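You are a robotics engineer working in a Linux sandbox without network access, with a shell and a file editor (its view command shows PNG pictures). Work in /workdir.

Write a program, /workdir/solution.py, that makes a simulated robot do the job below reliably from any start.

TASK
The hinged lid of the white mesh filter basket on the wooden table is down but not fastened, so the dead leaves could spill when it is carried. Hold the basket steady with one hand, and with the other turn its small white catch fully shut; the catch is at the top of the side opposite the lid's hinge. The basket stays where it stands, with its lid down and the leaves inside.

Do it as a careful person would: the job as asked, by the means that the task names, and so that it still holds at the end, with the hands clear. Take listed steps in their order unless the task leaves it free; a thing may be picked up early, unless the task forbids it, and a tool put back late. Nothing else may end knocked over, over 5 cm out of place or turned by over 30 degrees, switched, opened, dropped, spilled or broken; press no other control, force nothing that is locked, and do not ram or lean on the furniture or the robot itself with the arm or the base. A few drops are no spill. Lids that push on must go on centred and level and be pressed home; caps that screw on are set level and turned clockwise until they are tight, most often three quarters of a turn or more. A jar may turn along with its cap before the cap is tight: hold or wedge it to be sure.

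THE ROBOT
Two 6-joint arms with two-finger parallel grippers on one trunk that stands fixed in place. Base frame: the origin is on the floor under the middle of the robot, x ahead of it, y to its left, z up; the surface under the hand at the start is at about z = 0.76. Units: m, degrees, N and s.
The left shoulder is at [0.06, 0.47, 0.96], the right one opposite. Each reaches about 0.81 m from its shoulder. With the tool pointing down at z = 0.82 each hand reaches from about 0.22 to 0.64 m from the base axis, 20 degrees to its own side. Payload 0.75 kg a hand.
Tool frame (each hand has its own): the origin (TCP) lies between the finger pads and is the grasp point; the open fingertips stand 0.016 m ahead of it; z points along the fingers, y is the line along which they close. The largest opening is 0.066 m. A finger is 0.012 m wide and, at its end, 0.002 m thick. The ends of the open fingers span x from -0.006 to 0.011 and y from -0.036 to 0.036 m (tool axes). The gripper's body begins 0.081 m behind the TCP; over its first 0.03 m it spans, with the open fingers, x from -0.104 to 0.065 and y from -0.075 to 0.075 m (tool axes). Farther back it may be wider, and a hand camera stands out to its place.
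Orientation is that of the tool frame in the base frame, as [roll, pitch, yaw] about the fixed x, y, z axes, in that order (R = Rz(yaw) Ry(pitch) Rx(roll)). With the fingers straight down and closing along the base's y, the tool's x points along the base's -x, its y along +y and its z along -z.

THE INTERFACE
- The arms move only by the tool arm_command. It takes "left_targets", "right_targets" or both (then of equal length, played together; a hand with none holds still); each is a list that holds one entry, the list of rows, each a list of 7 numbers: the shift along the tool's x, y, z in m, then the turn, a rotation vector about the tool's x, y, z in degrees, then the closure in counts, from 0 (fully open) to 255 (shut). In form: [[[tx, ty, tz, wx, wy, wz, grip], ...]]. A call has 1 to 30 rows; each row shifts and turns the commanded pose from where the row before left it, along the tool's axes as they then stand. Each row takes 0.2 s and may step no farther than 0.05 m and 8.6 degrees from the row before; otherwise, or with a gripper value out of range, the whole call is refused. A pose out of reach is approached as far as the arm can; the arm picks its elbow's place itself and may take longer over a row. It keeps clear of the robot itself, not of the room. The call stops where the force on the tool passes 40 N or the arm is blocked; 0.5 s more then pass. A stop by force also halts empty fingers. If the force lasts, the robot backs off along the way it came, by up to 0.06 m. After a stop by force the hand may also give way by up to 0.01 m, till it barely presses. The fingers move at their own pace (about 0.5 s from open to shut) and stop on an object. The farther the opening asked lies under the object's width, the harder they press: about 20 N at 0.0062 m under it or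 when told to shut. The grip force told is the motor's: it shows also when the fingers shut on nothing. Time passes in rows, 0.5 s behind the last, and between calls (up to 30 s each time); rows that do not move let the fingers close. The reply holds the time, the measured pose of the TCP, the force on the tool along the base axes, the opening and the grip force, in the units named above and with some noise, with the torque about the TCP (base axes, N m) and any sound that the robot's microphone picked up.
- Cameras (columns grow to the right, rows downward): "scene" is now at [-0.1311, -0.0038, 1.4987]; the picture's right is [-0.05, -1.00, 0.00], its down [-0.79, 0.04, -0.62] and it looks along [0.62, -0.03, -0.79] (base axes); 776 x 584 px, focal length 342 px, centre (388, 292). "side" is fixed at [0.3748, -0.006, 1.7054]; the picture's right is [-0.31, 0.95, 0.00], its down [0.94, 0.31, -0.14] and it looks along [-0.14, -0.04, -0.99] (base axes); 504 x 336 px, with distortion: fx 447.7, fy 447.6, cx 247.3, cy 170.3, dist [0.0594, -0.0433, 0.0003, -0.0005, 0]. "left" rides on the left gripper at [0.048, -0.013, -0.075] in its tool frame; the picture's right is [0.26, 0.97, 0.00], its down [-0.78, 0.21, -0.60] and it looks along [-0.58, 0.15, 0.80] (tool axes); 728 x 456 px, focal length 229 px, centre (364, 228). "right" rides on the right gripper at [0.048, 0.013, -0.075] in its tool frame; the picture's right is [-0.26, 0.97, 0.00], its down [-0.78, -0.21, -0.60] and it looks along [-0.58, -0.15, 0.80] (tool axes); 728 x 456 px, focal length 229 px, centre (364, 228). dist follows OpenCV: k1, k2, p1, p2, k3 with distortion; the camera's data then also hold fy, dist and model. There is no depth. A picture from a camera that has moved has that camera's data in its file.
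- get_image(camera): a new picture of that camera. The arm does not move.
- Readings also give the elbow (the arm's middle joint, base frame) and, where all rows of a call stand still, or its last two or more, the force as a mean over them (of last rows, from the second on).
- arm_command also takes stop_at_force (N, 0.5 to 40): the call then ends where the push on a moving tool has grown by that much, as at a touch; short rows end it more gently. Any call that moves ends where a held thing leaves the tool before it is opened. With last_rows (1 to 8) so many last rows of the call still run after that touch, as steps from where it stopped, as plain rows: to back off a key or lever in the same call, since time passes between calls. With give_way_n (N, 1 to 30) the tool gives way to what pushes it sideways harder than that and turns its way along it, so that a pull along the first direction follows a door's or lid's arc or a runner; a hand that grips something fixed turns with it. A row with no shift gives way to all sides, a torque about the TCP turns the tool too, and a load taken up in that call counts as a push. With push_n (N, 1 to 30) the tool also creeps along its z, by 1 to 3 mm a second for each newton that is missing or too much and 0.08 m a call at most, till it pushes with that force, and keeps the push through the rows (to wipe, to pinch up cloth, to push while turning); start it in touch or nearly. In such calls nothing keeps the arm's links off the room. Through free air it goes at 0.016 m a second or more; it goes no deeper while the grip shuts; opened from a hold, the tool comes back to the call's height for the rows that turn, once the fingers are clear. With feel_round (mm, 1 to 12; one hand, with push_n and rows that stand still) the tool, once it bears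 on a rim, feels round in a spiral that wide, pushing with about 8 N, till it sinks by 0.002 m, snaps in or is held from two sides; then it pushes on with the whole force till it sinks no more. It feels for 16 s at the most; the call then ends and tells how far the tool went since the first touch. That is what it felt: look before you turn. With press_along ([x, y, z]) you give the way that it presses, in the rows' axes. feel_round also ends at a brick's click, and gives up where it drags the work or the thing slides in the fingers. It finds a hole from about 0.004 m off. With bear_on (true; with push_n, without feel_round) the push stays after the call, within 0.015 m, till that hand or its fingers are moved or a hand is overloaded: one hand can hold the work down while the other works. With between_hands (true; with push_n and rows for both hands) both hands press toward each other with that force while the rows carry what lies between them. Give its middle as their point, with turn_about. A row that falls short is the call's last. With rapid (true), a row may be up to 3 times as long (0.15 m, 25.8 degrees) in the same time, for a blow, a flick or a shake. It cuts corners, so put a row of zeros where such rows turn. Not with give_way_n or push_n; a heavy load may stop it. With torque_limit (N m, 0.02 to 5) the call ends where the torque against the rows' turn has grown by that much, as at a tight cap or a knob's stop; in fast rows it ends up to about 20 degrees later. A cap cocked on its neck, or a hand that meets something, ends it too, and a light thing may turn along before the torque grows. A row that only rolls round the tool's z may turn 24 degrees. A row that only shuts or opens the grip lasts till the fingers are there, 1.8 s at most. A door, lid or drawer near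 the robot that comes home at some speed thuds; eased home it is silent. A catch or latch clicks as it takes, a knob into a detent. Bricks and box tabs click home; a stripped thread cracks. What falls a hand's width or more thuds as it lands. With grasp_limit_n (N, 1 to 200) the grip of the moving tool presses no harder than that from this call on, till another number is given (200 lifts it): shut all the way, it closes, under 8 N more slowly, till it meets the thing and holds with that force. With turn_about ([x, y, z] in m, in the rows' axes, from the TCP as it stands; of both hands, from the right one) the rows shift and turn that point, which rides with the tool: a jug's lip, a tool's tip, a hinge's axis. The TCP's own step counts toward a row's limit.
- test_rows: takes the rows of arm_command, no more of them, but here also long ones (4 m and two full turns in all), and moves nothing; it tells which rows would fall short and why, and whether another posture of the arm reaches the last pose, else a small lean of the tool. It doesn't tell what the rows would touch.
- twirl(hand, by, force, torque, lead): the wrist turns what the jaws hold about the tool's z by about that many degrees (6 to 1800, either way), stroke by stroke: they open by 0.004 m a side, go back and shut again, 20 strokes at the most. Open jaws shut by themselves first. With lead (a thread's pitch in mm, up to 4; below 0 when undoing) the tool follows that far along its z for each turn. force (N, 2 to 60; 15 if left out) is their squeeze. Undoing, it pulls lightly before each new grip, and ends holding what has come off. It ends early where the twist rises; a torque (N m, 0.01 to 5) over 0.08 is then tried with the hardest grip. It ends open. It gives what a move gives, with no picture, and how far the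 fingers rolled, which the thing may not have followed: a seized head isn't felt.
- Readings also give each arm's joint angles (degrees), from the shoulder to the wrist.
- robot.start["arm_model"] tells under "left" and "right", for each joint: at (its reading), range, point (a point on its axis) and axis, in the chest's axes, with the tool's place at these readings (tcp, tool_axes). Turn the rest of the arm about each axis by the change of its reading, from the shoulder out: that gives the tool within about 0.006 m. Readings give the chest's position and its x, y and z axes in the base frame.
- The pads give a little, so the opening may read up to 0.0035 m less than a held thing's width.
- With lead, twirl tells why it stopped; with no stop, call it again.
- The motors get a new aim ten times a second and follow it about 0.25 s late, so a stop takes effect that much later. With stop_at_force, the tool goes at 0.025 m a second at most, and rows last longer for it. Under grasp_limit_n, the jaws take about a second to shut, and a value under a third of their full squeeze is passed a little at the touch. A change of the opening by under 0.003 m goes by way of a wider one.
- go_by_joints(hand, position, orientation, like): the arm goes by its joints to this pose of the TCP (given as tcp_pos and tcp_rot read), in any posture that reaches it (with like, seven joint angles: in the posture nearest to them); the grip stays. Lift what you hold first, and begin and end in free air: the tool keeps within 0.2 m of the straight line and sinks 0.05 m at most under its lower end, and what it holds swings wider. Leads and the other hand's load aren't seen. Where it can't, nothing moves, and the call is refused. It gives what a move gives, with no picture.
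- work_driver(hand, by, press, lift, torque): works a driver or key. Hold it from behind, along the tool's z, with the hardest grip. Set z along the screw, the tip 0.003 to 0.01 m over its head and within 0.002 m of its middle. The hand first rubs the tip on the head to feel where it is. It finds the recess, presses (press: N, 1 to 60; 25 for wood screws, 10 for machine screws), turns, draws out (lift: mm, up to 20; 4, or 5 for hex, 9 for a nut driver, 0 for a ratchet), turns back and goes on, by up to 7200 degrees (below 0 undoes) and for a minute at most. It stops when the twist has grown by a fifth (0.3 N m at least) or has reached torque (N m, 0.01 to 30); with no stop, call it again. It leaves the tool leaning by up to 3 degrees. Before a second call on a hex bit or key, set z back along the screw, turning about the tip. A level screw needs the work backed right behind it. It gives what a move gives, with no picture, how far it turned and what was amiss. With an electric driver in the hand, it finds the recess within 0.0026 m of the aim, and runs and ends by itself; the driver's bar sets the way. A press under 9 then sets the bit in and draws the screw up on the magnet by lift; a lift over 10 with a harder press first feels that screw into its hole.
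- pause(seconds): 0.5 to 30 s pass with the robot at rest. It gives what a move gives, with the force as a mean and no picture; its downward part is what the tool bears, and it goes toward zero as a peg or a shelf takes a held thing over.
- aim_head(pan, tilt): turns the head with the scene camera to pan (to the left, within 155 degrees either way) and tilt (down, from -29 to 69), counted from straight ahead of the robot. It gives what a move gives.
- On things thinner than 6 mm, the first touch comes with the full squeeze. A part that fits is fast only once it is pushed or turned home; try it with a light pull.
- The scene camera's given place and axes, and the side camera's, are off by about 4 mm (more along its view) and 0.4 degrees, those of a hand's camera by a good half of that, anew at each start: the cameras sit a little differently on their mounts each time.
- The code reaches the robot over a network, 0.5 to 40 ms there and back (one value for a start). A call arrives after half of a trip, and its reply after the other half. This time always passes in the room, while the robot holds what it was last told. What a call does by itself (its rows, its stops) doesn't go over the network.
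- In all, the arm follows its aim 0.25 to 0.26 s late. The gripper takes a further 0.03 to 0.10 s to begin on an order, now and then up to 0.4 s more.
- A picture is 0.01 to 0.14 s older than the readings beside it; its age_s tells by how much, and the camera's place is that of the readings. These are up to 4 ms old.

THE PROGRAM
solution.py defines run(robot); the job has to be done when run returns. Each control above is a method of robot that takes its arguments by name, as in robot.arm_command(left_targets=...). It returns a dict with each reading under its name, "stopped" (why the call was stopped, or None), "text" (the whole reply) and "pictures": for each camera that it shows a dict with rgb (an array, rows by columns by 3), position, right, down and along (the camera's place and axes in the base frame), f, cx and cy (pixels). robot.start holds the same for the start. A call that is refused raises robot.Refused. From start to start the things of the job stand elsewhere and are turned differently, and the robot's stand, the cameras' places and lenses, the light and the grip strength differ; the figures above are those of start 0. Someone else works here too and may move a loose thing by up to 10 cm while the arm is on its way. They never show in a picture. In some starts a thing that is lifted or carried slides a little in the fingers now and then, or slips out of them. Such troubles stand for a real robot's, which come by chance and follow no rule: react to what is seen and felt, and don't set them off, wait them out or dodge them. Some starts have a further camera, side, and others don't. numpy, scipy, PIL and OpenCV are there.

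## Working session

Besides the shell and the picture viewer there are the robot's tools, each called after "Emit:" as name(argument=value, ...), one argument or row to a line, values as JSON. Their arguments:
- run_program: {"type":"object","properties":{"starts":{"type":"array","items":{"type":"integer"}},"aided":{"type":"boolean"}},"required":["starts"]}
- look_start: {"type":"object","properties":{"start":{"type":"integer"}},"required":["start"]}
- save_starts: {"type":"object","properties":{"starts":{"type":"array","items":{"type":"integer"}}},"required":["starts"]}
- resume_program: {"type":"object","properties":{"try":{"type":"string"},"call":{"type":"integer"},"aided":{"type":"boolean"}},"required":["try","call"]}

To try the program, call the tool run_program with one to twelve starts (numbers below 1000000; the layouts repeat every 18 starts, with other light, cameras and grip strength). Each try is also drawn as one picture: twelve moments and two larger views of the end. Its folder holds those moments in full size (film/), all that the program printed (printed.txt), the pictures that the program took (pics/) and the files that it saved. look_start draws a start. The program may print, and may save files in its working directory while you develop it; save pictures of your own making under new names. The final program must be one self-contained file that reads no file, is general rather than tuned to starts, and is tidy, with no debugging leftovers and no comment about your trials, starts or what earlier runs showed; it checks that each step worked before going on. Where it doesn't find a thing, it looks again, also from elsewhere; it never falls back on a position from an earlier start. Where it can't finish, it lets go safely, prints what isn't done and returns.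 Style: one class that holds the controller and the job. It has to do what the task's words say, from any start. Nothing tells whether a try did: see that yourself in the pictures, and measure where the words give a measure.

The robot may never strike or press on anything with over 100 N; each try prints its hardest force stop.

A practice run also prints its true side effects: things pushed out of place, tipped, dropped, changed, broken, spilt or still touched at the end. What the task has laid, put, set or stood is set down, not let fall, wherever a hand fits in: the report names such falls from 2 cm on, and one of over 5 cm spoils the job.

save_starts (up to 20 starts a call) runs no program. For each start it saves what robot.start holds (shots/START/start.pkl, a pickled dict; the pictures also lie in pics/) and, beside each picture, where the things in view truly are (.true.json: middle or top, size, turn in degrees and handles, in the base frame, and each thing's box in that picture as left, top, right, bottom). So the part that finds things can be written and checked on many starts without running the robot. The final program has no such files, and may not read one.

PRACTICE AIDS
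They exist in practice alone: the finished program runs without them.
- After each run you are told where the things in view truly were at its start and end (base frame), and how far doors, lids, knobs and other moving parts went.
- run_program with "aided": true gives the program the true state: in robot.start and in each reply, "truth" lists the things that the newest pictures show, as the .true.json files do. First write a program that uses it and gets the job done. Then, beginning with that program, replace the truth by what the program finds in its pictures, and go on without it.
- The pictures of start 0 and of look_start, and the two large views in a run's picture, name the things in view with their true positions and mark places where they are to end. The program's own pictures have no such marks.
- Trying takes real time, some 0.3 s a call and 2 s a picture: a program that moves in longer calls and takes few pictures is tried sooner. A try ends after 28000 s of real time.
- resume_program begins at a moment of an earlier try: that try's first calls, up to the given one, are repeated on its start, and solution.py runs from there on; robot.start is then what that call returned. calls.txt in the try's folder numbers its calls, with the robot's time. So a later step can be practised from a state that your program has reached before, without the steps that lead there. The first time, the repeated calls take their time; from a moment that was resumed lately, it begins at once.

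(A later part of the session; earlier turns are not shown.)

Emit:
run_program(
  starts=[15],
  aided=true,
)

```text
start 15: the program ran to its end; ended at 82 s after 84 calls; force stops 0; side effects: none; picture: runs/010_start15/film.png
truly, at the start (base frame, m): filter basket middle [0.484, -0.004, 0.839], turned -33.0 degrees; filter basket catch middle [0.56, -0.043, 0.921], turned to 0.0 degrees (shut 90.0, open 0.0); filter basket lid middle [0.484, -0.002, 0.91], turned to -0.0 degrees (shut 0.0, open 120.0); dead leaf middle [0.426, -0.044, 0.771], turned -13.0 degrees; dead leaf middle [0.447, -0.016, 0.771], turned -43.0 degrees; dead leaf middle [0.475, 0.044, 0.771], turned 7.0 degrees; dead leaf middle [0.482, -0.083, 0.771], turned -48.0 degrees; dead leaf middle [0.5, -0.054, 0.771], turned -21.0 degrees; dead leaf middle [0.538, 0.026, 0.771], turned -83.0 degrees; rear right guide roller middle [0.587, -0.217, 0.788], turned to -0.0 degrees (shut 0.0, open 360.0)
truly, at the end (base frame, m): filter basket middle [0.484, -0.004, 0.839], turned -33.0 degrees; filter basket catch middle [0.56, -0.043, 0.921], turned to 0.0 degrees (shut 90.0, open 0.0); filter basket lid middle [0.484, -0.002, 0.91], turned to -0.0 degrees (shut 0.0, open 120.0); dead leaf middle [0.475, 0.044, 0.771], turned 7.0 degrees; dead leaf middle [0.447, -0.016, 0.771], turned -43.0 degrees; dead leaf middle [0.426, -0.044, 0.771], turned -13.0 degrees; dead leaf middle [0.5, -0.054, 0.771], turned -21.0 degrees; dead leaf middle [0.538, 0.026, 0.771], turned -83.0 degrees; dead leaf middle [0.482, -0.083, 0.771], turned -48.0 degrees; rear right guide roller middle [0.587, -0.217, 0.788], turned to -0.0 degrees (shut 0.0, open 360.0); rear right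 wheel middle [0.672, -0.216, 0.835], turned to -0.0 degrees (shut 0.0, open 360.0); large o-ring middle [0.36, 0.58, 0.762], turned 90.0 degrees; right hood latch middle [0.7, -0.286, 1.106], turned to 0.0 degrees (shut 90.0, open 0.0)
truly, parts that move: filter basket catch turns from 90 (shut) to 0 (open) degrees: 0 at the start, 0 to 0 on the way, 0 at the end; filter basket lid turns from 0 (shut) to 120 (open) degrees: -0 at the start, -0 to -0 on the way, -0 at the end; rear right guide roller turns from 0 (shut) to 360 (open) degrees: -0 at the start, -0 to -0 on the way, -0 at the end; rear right wheel turns from 0 (shut) to 360 (open) degrees: -0 at the start, -0 to -0 on the way, -0 at the end; right hood latch turns from 90 (shut) to 0 (open) degrees: 0 at the start, 0 to 0 on the way, 0 at the end
 46.3, 0.0, 70.7, 30.0] tip [411.38 34.90 1028.35] [-2.0, -3.6, 1.3]
joints j4  0.00 derived [-0.00  1.02  0.02 -0.07  0.59  0.13] read [55.0, 34.8, 0.0, 46.3, 0.0, 70.6, 30.0] tip [411.91 35.31 1028.65] [-7.2, -10.4, -3.9]
joints j4 -0.20 derived [-0.04  0.93  0.40 -0.08 -0.13  0.00] read [55.0, 34.8, 0.0, 46.5, -0.1, 70.0, 30.0] tip [412.98 36.19 1028.28] [7.9, 11.0, 8.2]
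joints j4 -0.40 derived [-0.03  0.96  0.32 -0.08 -0.08  0.01] read [55.0, 34.8, 0.0, 46.5, -0.1, 70.0, 30.0] tip [412.98 36.29 1028.38] [-14.1, -21.0, -9.8]
joints j4 -0.60 derived [-0.02  0.88  0.48 -0.16 -0.59  0.03] read [55.0, 34.8, 0.0, 46.5, -0.2, 69.6, 30.0] tip [413.76 37.17 1029.12] [7.4, 8.5, 6.8]
joints j4 -0.80 derived [-0.01  0.92  0.40 -0.02 -0.52  0.01] read [55.0, 34.8, 0.0, 46.4, 0.0, 69.6, 30.0] tip [413.33 37.48 1029.12] [-5.7, -7.6, -2.2]
joints j4 -1.00 derived [ 0.02  0.97  0.28 -0.09 -0.45  0.15] read [55.0, 34.8, 0.0, 46.4, 0.0, 69.6, 30.0] tip [413.33 37.68 1029.22] [-4.8, -7.2, -1.4]
joints j4 -0.80 derived [ 0.03  0.95  0.34 -0.10 -0.70  0.11] read [55.0, 34.8, 0.0, 46.4, -0.1, 69.3, 30.0] tip [413.67 38.22 1029.53] [5.0, 7.1, 6.2]
joints j4 -0.60 derived [ 0.04  0.91  0.41 -0.15 -0.61  0.17] read [55.0, 34.8, 0.0, 46.5, -0.1, 69.5, 30.0] tip [413.36 37.79 1029.22] [4.8, 7.5, 5.2]
joints j4 -0.40 derived [ 0.04  0.94  0.42 -0.15 -0.65  0.16] read [55.0, 34.8, 0.0, 46.5, -0.1, 69.5, 30.0] tip [413.46 37.89 1028.92] [1.8, 2.6, 1.8]
joints j4 -0.20 derived [ 0.03  0.99  0.47 -0.12 -0.39  0.13] read [55.0, 34.8, 0.0, 46.7, -0.1, 69.6, 30.0] tip [413.00 37.12 1027.60] [8.3, 11.5, 6.6]
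joints j4 -0.00 derived [ 0.01  0.95  0.57 -0.06 -0.37  0.12] read [55.0, 34.8, 0.0, 46.7, -0.1, 69.7, 30.0] tip [412.78 36.81 1027.29] [-2.8, -4.4, -3.0]
time: 82.3
left_tcp_pos: [0.2986, 0.299, 1.0794]
left_tcp_rot: [-179.5, -0.1, 180.0]
left_ft_force: [1.2, -1.5, 0.3]
left_wrist_torque: [-0.01, -0.02, 0.03]
left_gripper_width: 0.0661
left_finger_force: 0.1
left_joint angles: [35.4, -12.5, 0.0, 100.0, 0.5, 92.4, 35.3]
left_elbow: [0.0552, 0.4767, 1.2656]
right_tcp_pos: [0.4118, 0.0322, 1.0418]
right_tcp_rot: [164.6, 24.7, -158.5]
right_ft_force: [-2.8, -4.4, -3.0]
right_wrist_torque: [0.3, -0.25, 0.02]
right_gripper_width: 0.0657
right_finger_force: 0.1
right_joint angles: [55.0, 34.8, 0.0, 46.7, -0.1, 69.7, 30.0]
right_elbow: [0.1888, -0.2878, 1.1705]
chest position: [-0.0001, 0.0, 0.9601]
chest axes: [[1.0, 0.0, 0.0], [0.0, 1.0, 0.0], [0.0, 0.0, 1.0]]
head pan, tilt: [-5.9, 58.8]
```

```bash
cd /workdir && cut -c1-190 runs/010_start15/printed.txt | sed 's/read \[[^]]*\]//' | head -86
```

```text
True None [-15.4, -22.6, -8.8]
rest derived [ 0.10 -0.12 -0.41  0.08  0.96  0.20]  tip [409.54 34.89 1043.25] [-13.9, -19.7, -8.5]
rest derived [ 0.10 -0.12 -0.42  0.03  0.89  0.19]  tip [409.87 34.99 1043.46] [-13.5, -18.9, -7.5]
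wiggle j2  0.20 derived [ 0.08 -0.01 -0.65  0.16  0.52 -0.07]  tip [410.72 36.70 1044.50] [-8.3, -9.8, -4.0]
wiggle j2  0.40 derived [ 0.07  0.02 -0.53  0.11  0.55  0.25]  tip [410.79 36.27 1043.39] [4.6, 7.0, 7.6]
wiggle j2  0.60 derived [ 0.04  0.27 -0.39  0.04  0.95  0.15]  tip [410.50 34.89 1038.92] [-17.2, -24.8, -10.8]
wiggle j2  0.80 derived [ 0.01  0.16  0.45  0.25  0.12  0.05]  tip [410.58 35.54 1035.73] [6.5, 11.4, 9.3]
wiggle j2  1.00 derived [-0.02  0.21  0.54  0.13  0.33  0.33]  tip [410.64 34.46 1034.21] [6.9, 11.9, 8.9]
wiggle j2  0.80 derived [-0.02  0.17  0.64  0.03  0.19  0.42]  tip [411.08 34.37 1034.21] [-0.8, -1.5, -0.1]
wiggle j2  0.60 derived [-0.03  0.18  0.63  0.31  0.17  0.26]  tip [410.32 35.01 1034.22] [-0.7, 0.5, 0.8]
wiggle j2  0.40 derived [ 0.01  0.20  0.54  0.19  0.15  0.38]  tip [410.55 35.21 1034.62] [2.9, 4.1, 3.5]
wiggle j2  0.20 derived [-0.02  0.24  0.03  0.03 -0.05  0.23]  tip [412.39 36.32 1038.17] [6.6, 9.3, 6.5]
wiggle j2  0.00 derived [-0.07  0.26 -0.28  0.25  0.35  0.17]  tip [411.84 36.03 1039.36] [-14.2, -20.0, -10.7]
wiggle j2 -0.20 derived [-0.08  0.24 -0.27  0.19  0.31  0.44]  tip [412.15 35.94 1039.57] [-8.1, -11.0, -6.6]
wiggle j2 -0.40 derived [-0.03  0.25 -0.36  0.19 -0.03  0.28]  tip [412.51 37.32 1040.80] [10.2, 13.4, 9.7]
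wiggle j2 -0.60 derived [-0.03  0.21 -0.32  0.20 -0.13  0.16]  tip [412.63 37.43 1041.01] [8.5, 13.4, 7.9]
wiggle j2 -0.80 derived [-0.02  0.27 -0.71  0.10  0.25  0.21]  tip [412.64 37.11 1042.40] [-8.2, -11.2, -6.0]
wiggle j2 -1.00 derived [-0.04  0.23 -0.92  0.28  0.19  0.07]  tip [412.65 37.90 1044.43] [-7.4, -9.0, -4.8]
wiggle j2 -0.80 derived [-0.05  0.32 -1.15  0.14  0.30  0.08]  tip [413.28 37.78 1044.93] [0.7, -0.5, 1.2]
wiggle j2 -0.60 derived [-0.02  0.31 -0.77  0.03  0.14  0.37]  tip [413.17 37.44 1042.61] [-10.0, -13.2, -7.5]
wiggle j2 -0.40 derived [-0.01  0.25 -0.66  0.18  0.26  0.30]  tip [412.21 37.22 1042.30] [-10.1, -12.2, -6.8]
wiggle j2 -0.20 derived [-0.03  0.31 -0.76  0.21  0.44  0.21]  tip [412.19 36.89 1042.09] [-3.0, -2.8, -1.3]
wiggle j2 -0.00 derived [-0.03  0.28 -0.66  0.17  0.41  0.14]  tip [412.19 36.67 1041.69] [3.5, 5.6, 5.1]
wiggle j4  0.20 derived [-0.04  0.33 -0.70  0.23  0.62  0.08]  tip [411.75 36.34 1041.07] [4.2, 5.0, 5.6]
wiggle j4  0.40 derived [-0.05  0.39 -0.77  0.19  0.71  0.29]  tip [411.94 36.12 1040.76] [4.3, 6.4, 4.7]
wiggle j4  0.60 derived [-0.01  0.36 -0.69  0.16  1.19  0.18]  tip [410.67 34.80 1039.62] [4.8, 7.1, 6.4]
wiggle j4  0.80 derived [-0.05  0.38 -0.66  0.13  1.31  0.47]  tip [410.85 34.18 1039.01] [-7.3, -10.1, -5.0]
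wiggle j4  1.00 derived [-0.07  0.34 -0.95  0.29  1.72  0.26]  tip [410.11 33.78 1040.71] [5.8, 8.1, 7.9]
wiggle j4  0.80 derived [-0.09  0.37 -0.76  0.34  1.29  0.08]  tip [410.74 34.62 1039.82] [-2.7, -2.3, -0.6]
wiggle j4  0.60 derived [-0.04  0.42 -0.57  0.12  0.96  0.43]  tip [411.39 35.02 1038.53] [3.4, 5.3, 4.0]
wiggle j4  0.40 derived [-0.01  0.43 -0.42  0.04  0.59  0.52]  tip [411.83 35.76 1038.14] [-7.1, -8.6, -4.6]
wiggle j4  0.20 derived [-0.02  0.41 -0.39  0.24  0.61  0.38]  tip [411.29 35.97 1038.04] [3.7, 4.8, 4.0]
wiggle j4  0.00 derived [-0.08  0.33 -0.16  0.26  0.08  0.04]  tip [412.35 36.54 1038.27] [4.0, 4.5, 2.8]
wiggle j4 -0.20 derived [-0.06  0.42 -0.26  0.13 -0.13  0.22]  tip [413.10 37.27 1038.39] [-2.6, -3.6, -2.6]
wiggle j4 -0.40 derived [-0.07  0.40 -0.20  0.29 -0.09  0.01]  tip [412.56 37.27 1038.08] [-2.9, -4.8, -1.6]
wiggle j4 -0.60 derived [-0.09  0.43 -0.20  0.17 -0.30  0.44]  tip [413.51 37.51 1038.20] [-0.4, -0.6, 1.0]
wiggle j4 -0.80 derived [-0.05  0.33 -0.36  0.35 -0.18  0.12]  tip [412.59 37.95 1040.11] [-6.6, -7.5, -2.0]
wiggle j4 -1.00 derived [-0.07  0.46 -0.53  0.32 -0.61  0.17]  tip [413.97 39.45 1040.75] [-1.3, -0.8, 1.3]
wiggle j4 -0.80 derived [-0.07  0.38 -0.38  0.11 -0.31  0.22]  tip [413.76 37.84 1040.01] [-10.4, -15.6, -8.8]
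wiggle j4 -0.60 derived [-0.10  0.39 -0.10  0.29 -0.53 -0.01]  tip [413.52 38.04 1038.31] [-5.6, -7.0, -4.3]
wiggle j4 -0.40 derived [-0.08  0.47 -0.58  0.35  0.31  0.01]  tip [412.34 37.06 1039.28] [-8.8, -12.5, -6.3]
wiggle j4 -0.20 derived [-0.10  0.44 -0.38  0.36  0.31  0.21]  tip [412.21 36.54 1038.27] [-11.3, -16.9, -8.6]
wiggle j4 -0.00 derived [-0.06  0.44 -0.32  0.14  0.05  0.15]  tip [412.88 36.94 1038.27] [-1.9, -2.8, -2.4]
joints j2  0.20 derived [-0.13  0.46 -0.00  0.26  0.06 -0.04]  tip [412.72 36.08 1035.85] [2.8, 4.5, 6.0]
joints j2  0.40 derived [-0.07  0.50  0.50  0.16  0.12  0.09]  tip [411.64 35.14 1031.70] [4.1, 5.5, 8.7]
joints j2  0.60 derived [-0.07  0.42  1.05 -0.06 -0.19  0.08]  tip [412.07 34.28 1029.38] [7.0, 7.2, 8.8]
joints j2  0.80 derived [-0.06  0.46  1.52 -0.14 -0.30  0.11]  tip [411.72 33.59 1025.85] [-4.7, -8.3, -2.9]
joints j2  1.00 derived [-0.06  0.54  1.36 -0.22 -0.03  0.08]  tip [411.72 33.13 1025.63] [-0.1, -0.5, 3.4]
joints j2  0.80 derived [-0.05  0.56  1.37 -0.22 -0.06  0.09]  tip [411.72 33.23 1025.43] [-9.5, -14.9, -7.1]
joints j2  0.60 derived [-0.04  0.54  1.28 -0.22  0.18  0.03]  tip [411.30 32.80 1025.82] [-15.4, -23.1, -10.7]
joints j2  0.40 derived [-0.04  0.63  0.87 -0.04  0.27  0.03]  tip [411.29 33.88 1027.54] [-4.7, -5.4, 0.1]
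joints j2  0.20 derived [-0.05  0.73  0.52 -0.05  0.39  0.09]  tip [411.71 34.31 1028.75] [-16.4, -23.4, -10.5]
joints j2  0.00 derived [-0.05  0.82 -0.03 -0.01  0.71  0.05]  tip [411.82 34.74 1030.96] [-16.0, -24.6, -11.7]
joints j2 -0.20 derived [-0.04  0.79  0.08  0.16  0.40  0.06]  tip [411.72 35.71 1031.09] [-6.7, -9.2, -1.7]
joints j2 -0.40 derived [-0.04  0.75  0.10  0.18 -0.06  0.03]  tip [412.49 36.92 1032.23] [7.0, 7.6, 7.4]
joints j2 -0.60 derived [-0.02  0.82 -0.05  0.08  0.06  0.09]  tip [412.60 36.89 1032.22] [-9.1, -14.1, -7.8]
joints j2 -0.80 derived [-0.00  0.81 -0.09  0.03  0.25  0.14]  tip [412.29 36.46 1032.31] [-13.4, -19.2, -9.6]
joints j2 -1.00 derived [-0.02  0.87 -0.41  0.12  0.24  0.04]  tip [412.71 37.22 1033.93] [-14.7, -20.7, -10.9]
joints j2 -0.80 derived [ 0.00  0.86 -0.42  0.00  0.18  0.16]  tip [412.94 37.33 1034.23] [2.1, 3.1, 4.2]
joints j2 -0.60 derived [-0.02  0.88 -0.44  0.05  0.04  0.10]  tip [413.25 37.76 1034.35] [4.0, 6.1, 6.3]
joints j2 -0.40 derived [-0.00  0.88 -0.06  0.02 -0.07  0.09]  tip [412.92 37.30 1031.92] [3.8, 7.8, 5.4]
joints j2 -0.20 derived [-0.04  0.92  0.20  0.10 -0.15 -0.01]  tip [412.88 36.96 1029.81] [6.8, 9.2, 7.6]
joints j2 -0.00 derived [-0.01  0.83  0.80  0.00 -0.39  0.11]  tip [412.36 36.30 1027.09] [9.5, 12.9, 7.9]
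joints j4  0.20 derived [-0.02  0.78  0.76  0.03  0.04  0.08]  tip [411.60 35.13 1027.06] [-7.9, -10.6, -4.9]
joints j4  0.40 derived [-0.02  0.78  0.76  0.03  0.04  0.08]  tip [411.60 35.13 1027.06] [-0.9, -1.4, -0.2]
joints j4  0.60 derived [-0.04  0.79  0.73  0.10  0.28  0.01]  tip [411.16 34.59 1026.75] [-1.5, -0.9, 1.0]
joints j4  0.80 derived [-0.02  0.91  0.53  0.05  0.50  0.07]  tip [411.05 34.56 1026.54] [-1.7, -1.1, -0.9]
joints j4  1.00 derived [-0.02  0.88  0.60  0.05  0.45  0.07]  tip [411.05 34.46 1026.44] [6.0, 7.8, 4.3]
joints j4  0.80 derived [-0.01  0.85  0.69  0.04  0.40  0.08]  tip [410.95 34.46 1026.24] [5.0, 7.4, 4.0]
joints j4  0.60 derived [-0.02  0.93  0.52  0.07  0.84  0.05]  tip [410.39 33.69 1025.81] [-13.1, -19.3, -10.8]
joints j4  0.40 derived [-0.00  0.89  0.60  0.01  0.72  0.06]  tip [410.51 33.80 1025.91] [-3.5, -5.9, -1.4]
joints j4  0.20 derived [-0.02  0.90  0.27  0.04  0.55  0.02]  tip [411.38 34.90 1028.35] [-2.0, -3.6, 1.3]
joints j4  0.00 derived [-0.00  1.02  0.02 -0.07  0.59  0.13]  tip [411.91 35.31 1028.65] [-7.2, -10.4, -3.9]
joints j4 -0.20 derived [-0.04  0.93  0.40 -0.08 -0.13  0.00]  tip [412.98 36.19 1028.28] [7.9, 11.0, 8.2]
joints j4 -0.40 derived [-0.03  0.96  0.32 -0.08 -0.08  0.01]  tip [412.98 36.29 1028.38] [-14.1, -21.0, -9.8]
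joints j4 -0.60 derived [-0.02  0.88  0.48 -0.16 -0.59  0.03]  tip [413.76 37.17 1029.12] [7.4, 8.5, 6.8]
joints j4 -0.80 derived [-0.01  0.92  0.40 -0.02 -0.52  0.01]  tip [413.33 37.48 1029.12] [-5.7, -7.6, -2.2]
joints j4 -1.00 derived [ 0.02  0.97  0.28 -0.09 -0.45  0.15]  tip [413.33 37.68 1029.22] [-4.8, -7.2, -1.4]
joints j4 -0.80 derived [ 0.03  0.95  0.34 -0.10 -0.70  0.11]  tip [413.67 38.22 1029.53] [5.0, 7.1, 6.2]
joints j4 -0.60 derived [ 0.04  0.91  0.41 -0.15 -0.61  0.17]  tip [413.36 37.79 1029.22] [4.8, 7.5, 5.2]
joints j4 -0.40 derived [ 0.04  0.94  0.42 -0.15 -0.65  0.16]  tip [413.46 37.89 1028.92] [1.8, 2.6, 1.8]
joints j4 -0.20 derived [ 0.03  0.99  0.47 -0.12 -0.39  0.13]  tip [413.00 37.12 1027.60] [8.3, 11.5, 6.6]
joints j4 -0.00 derived [ 0.01  0.95  0.57 -0.06 -0.37  0.12]  tip [412.78 36.81 1027.29] [-2.8, -4.4, -3.0]
time: 82.3
left_tcp_pos: [0.2986, 0.299, 1.0794]
left_tcp_rot: [-179.5, -0.1, 180.0]
```

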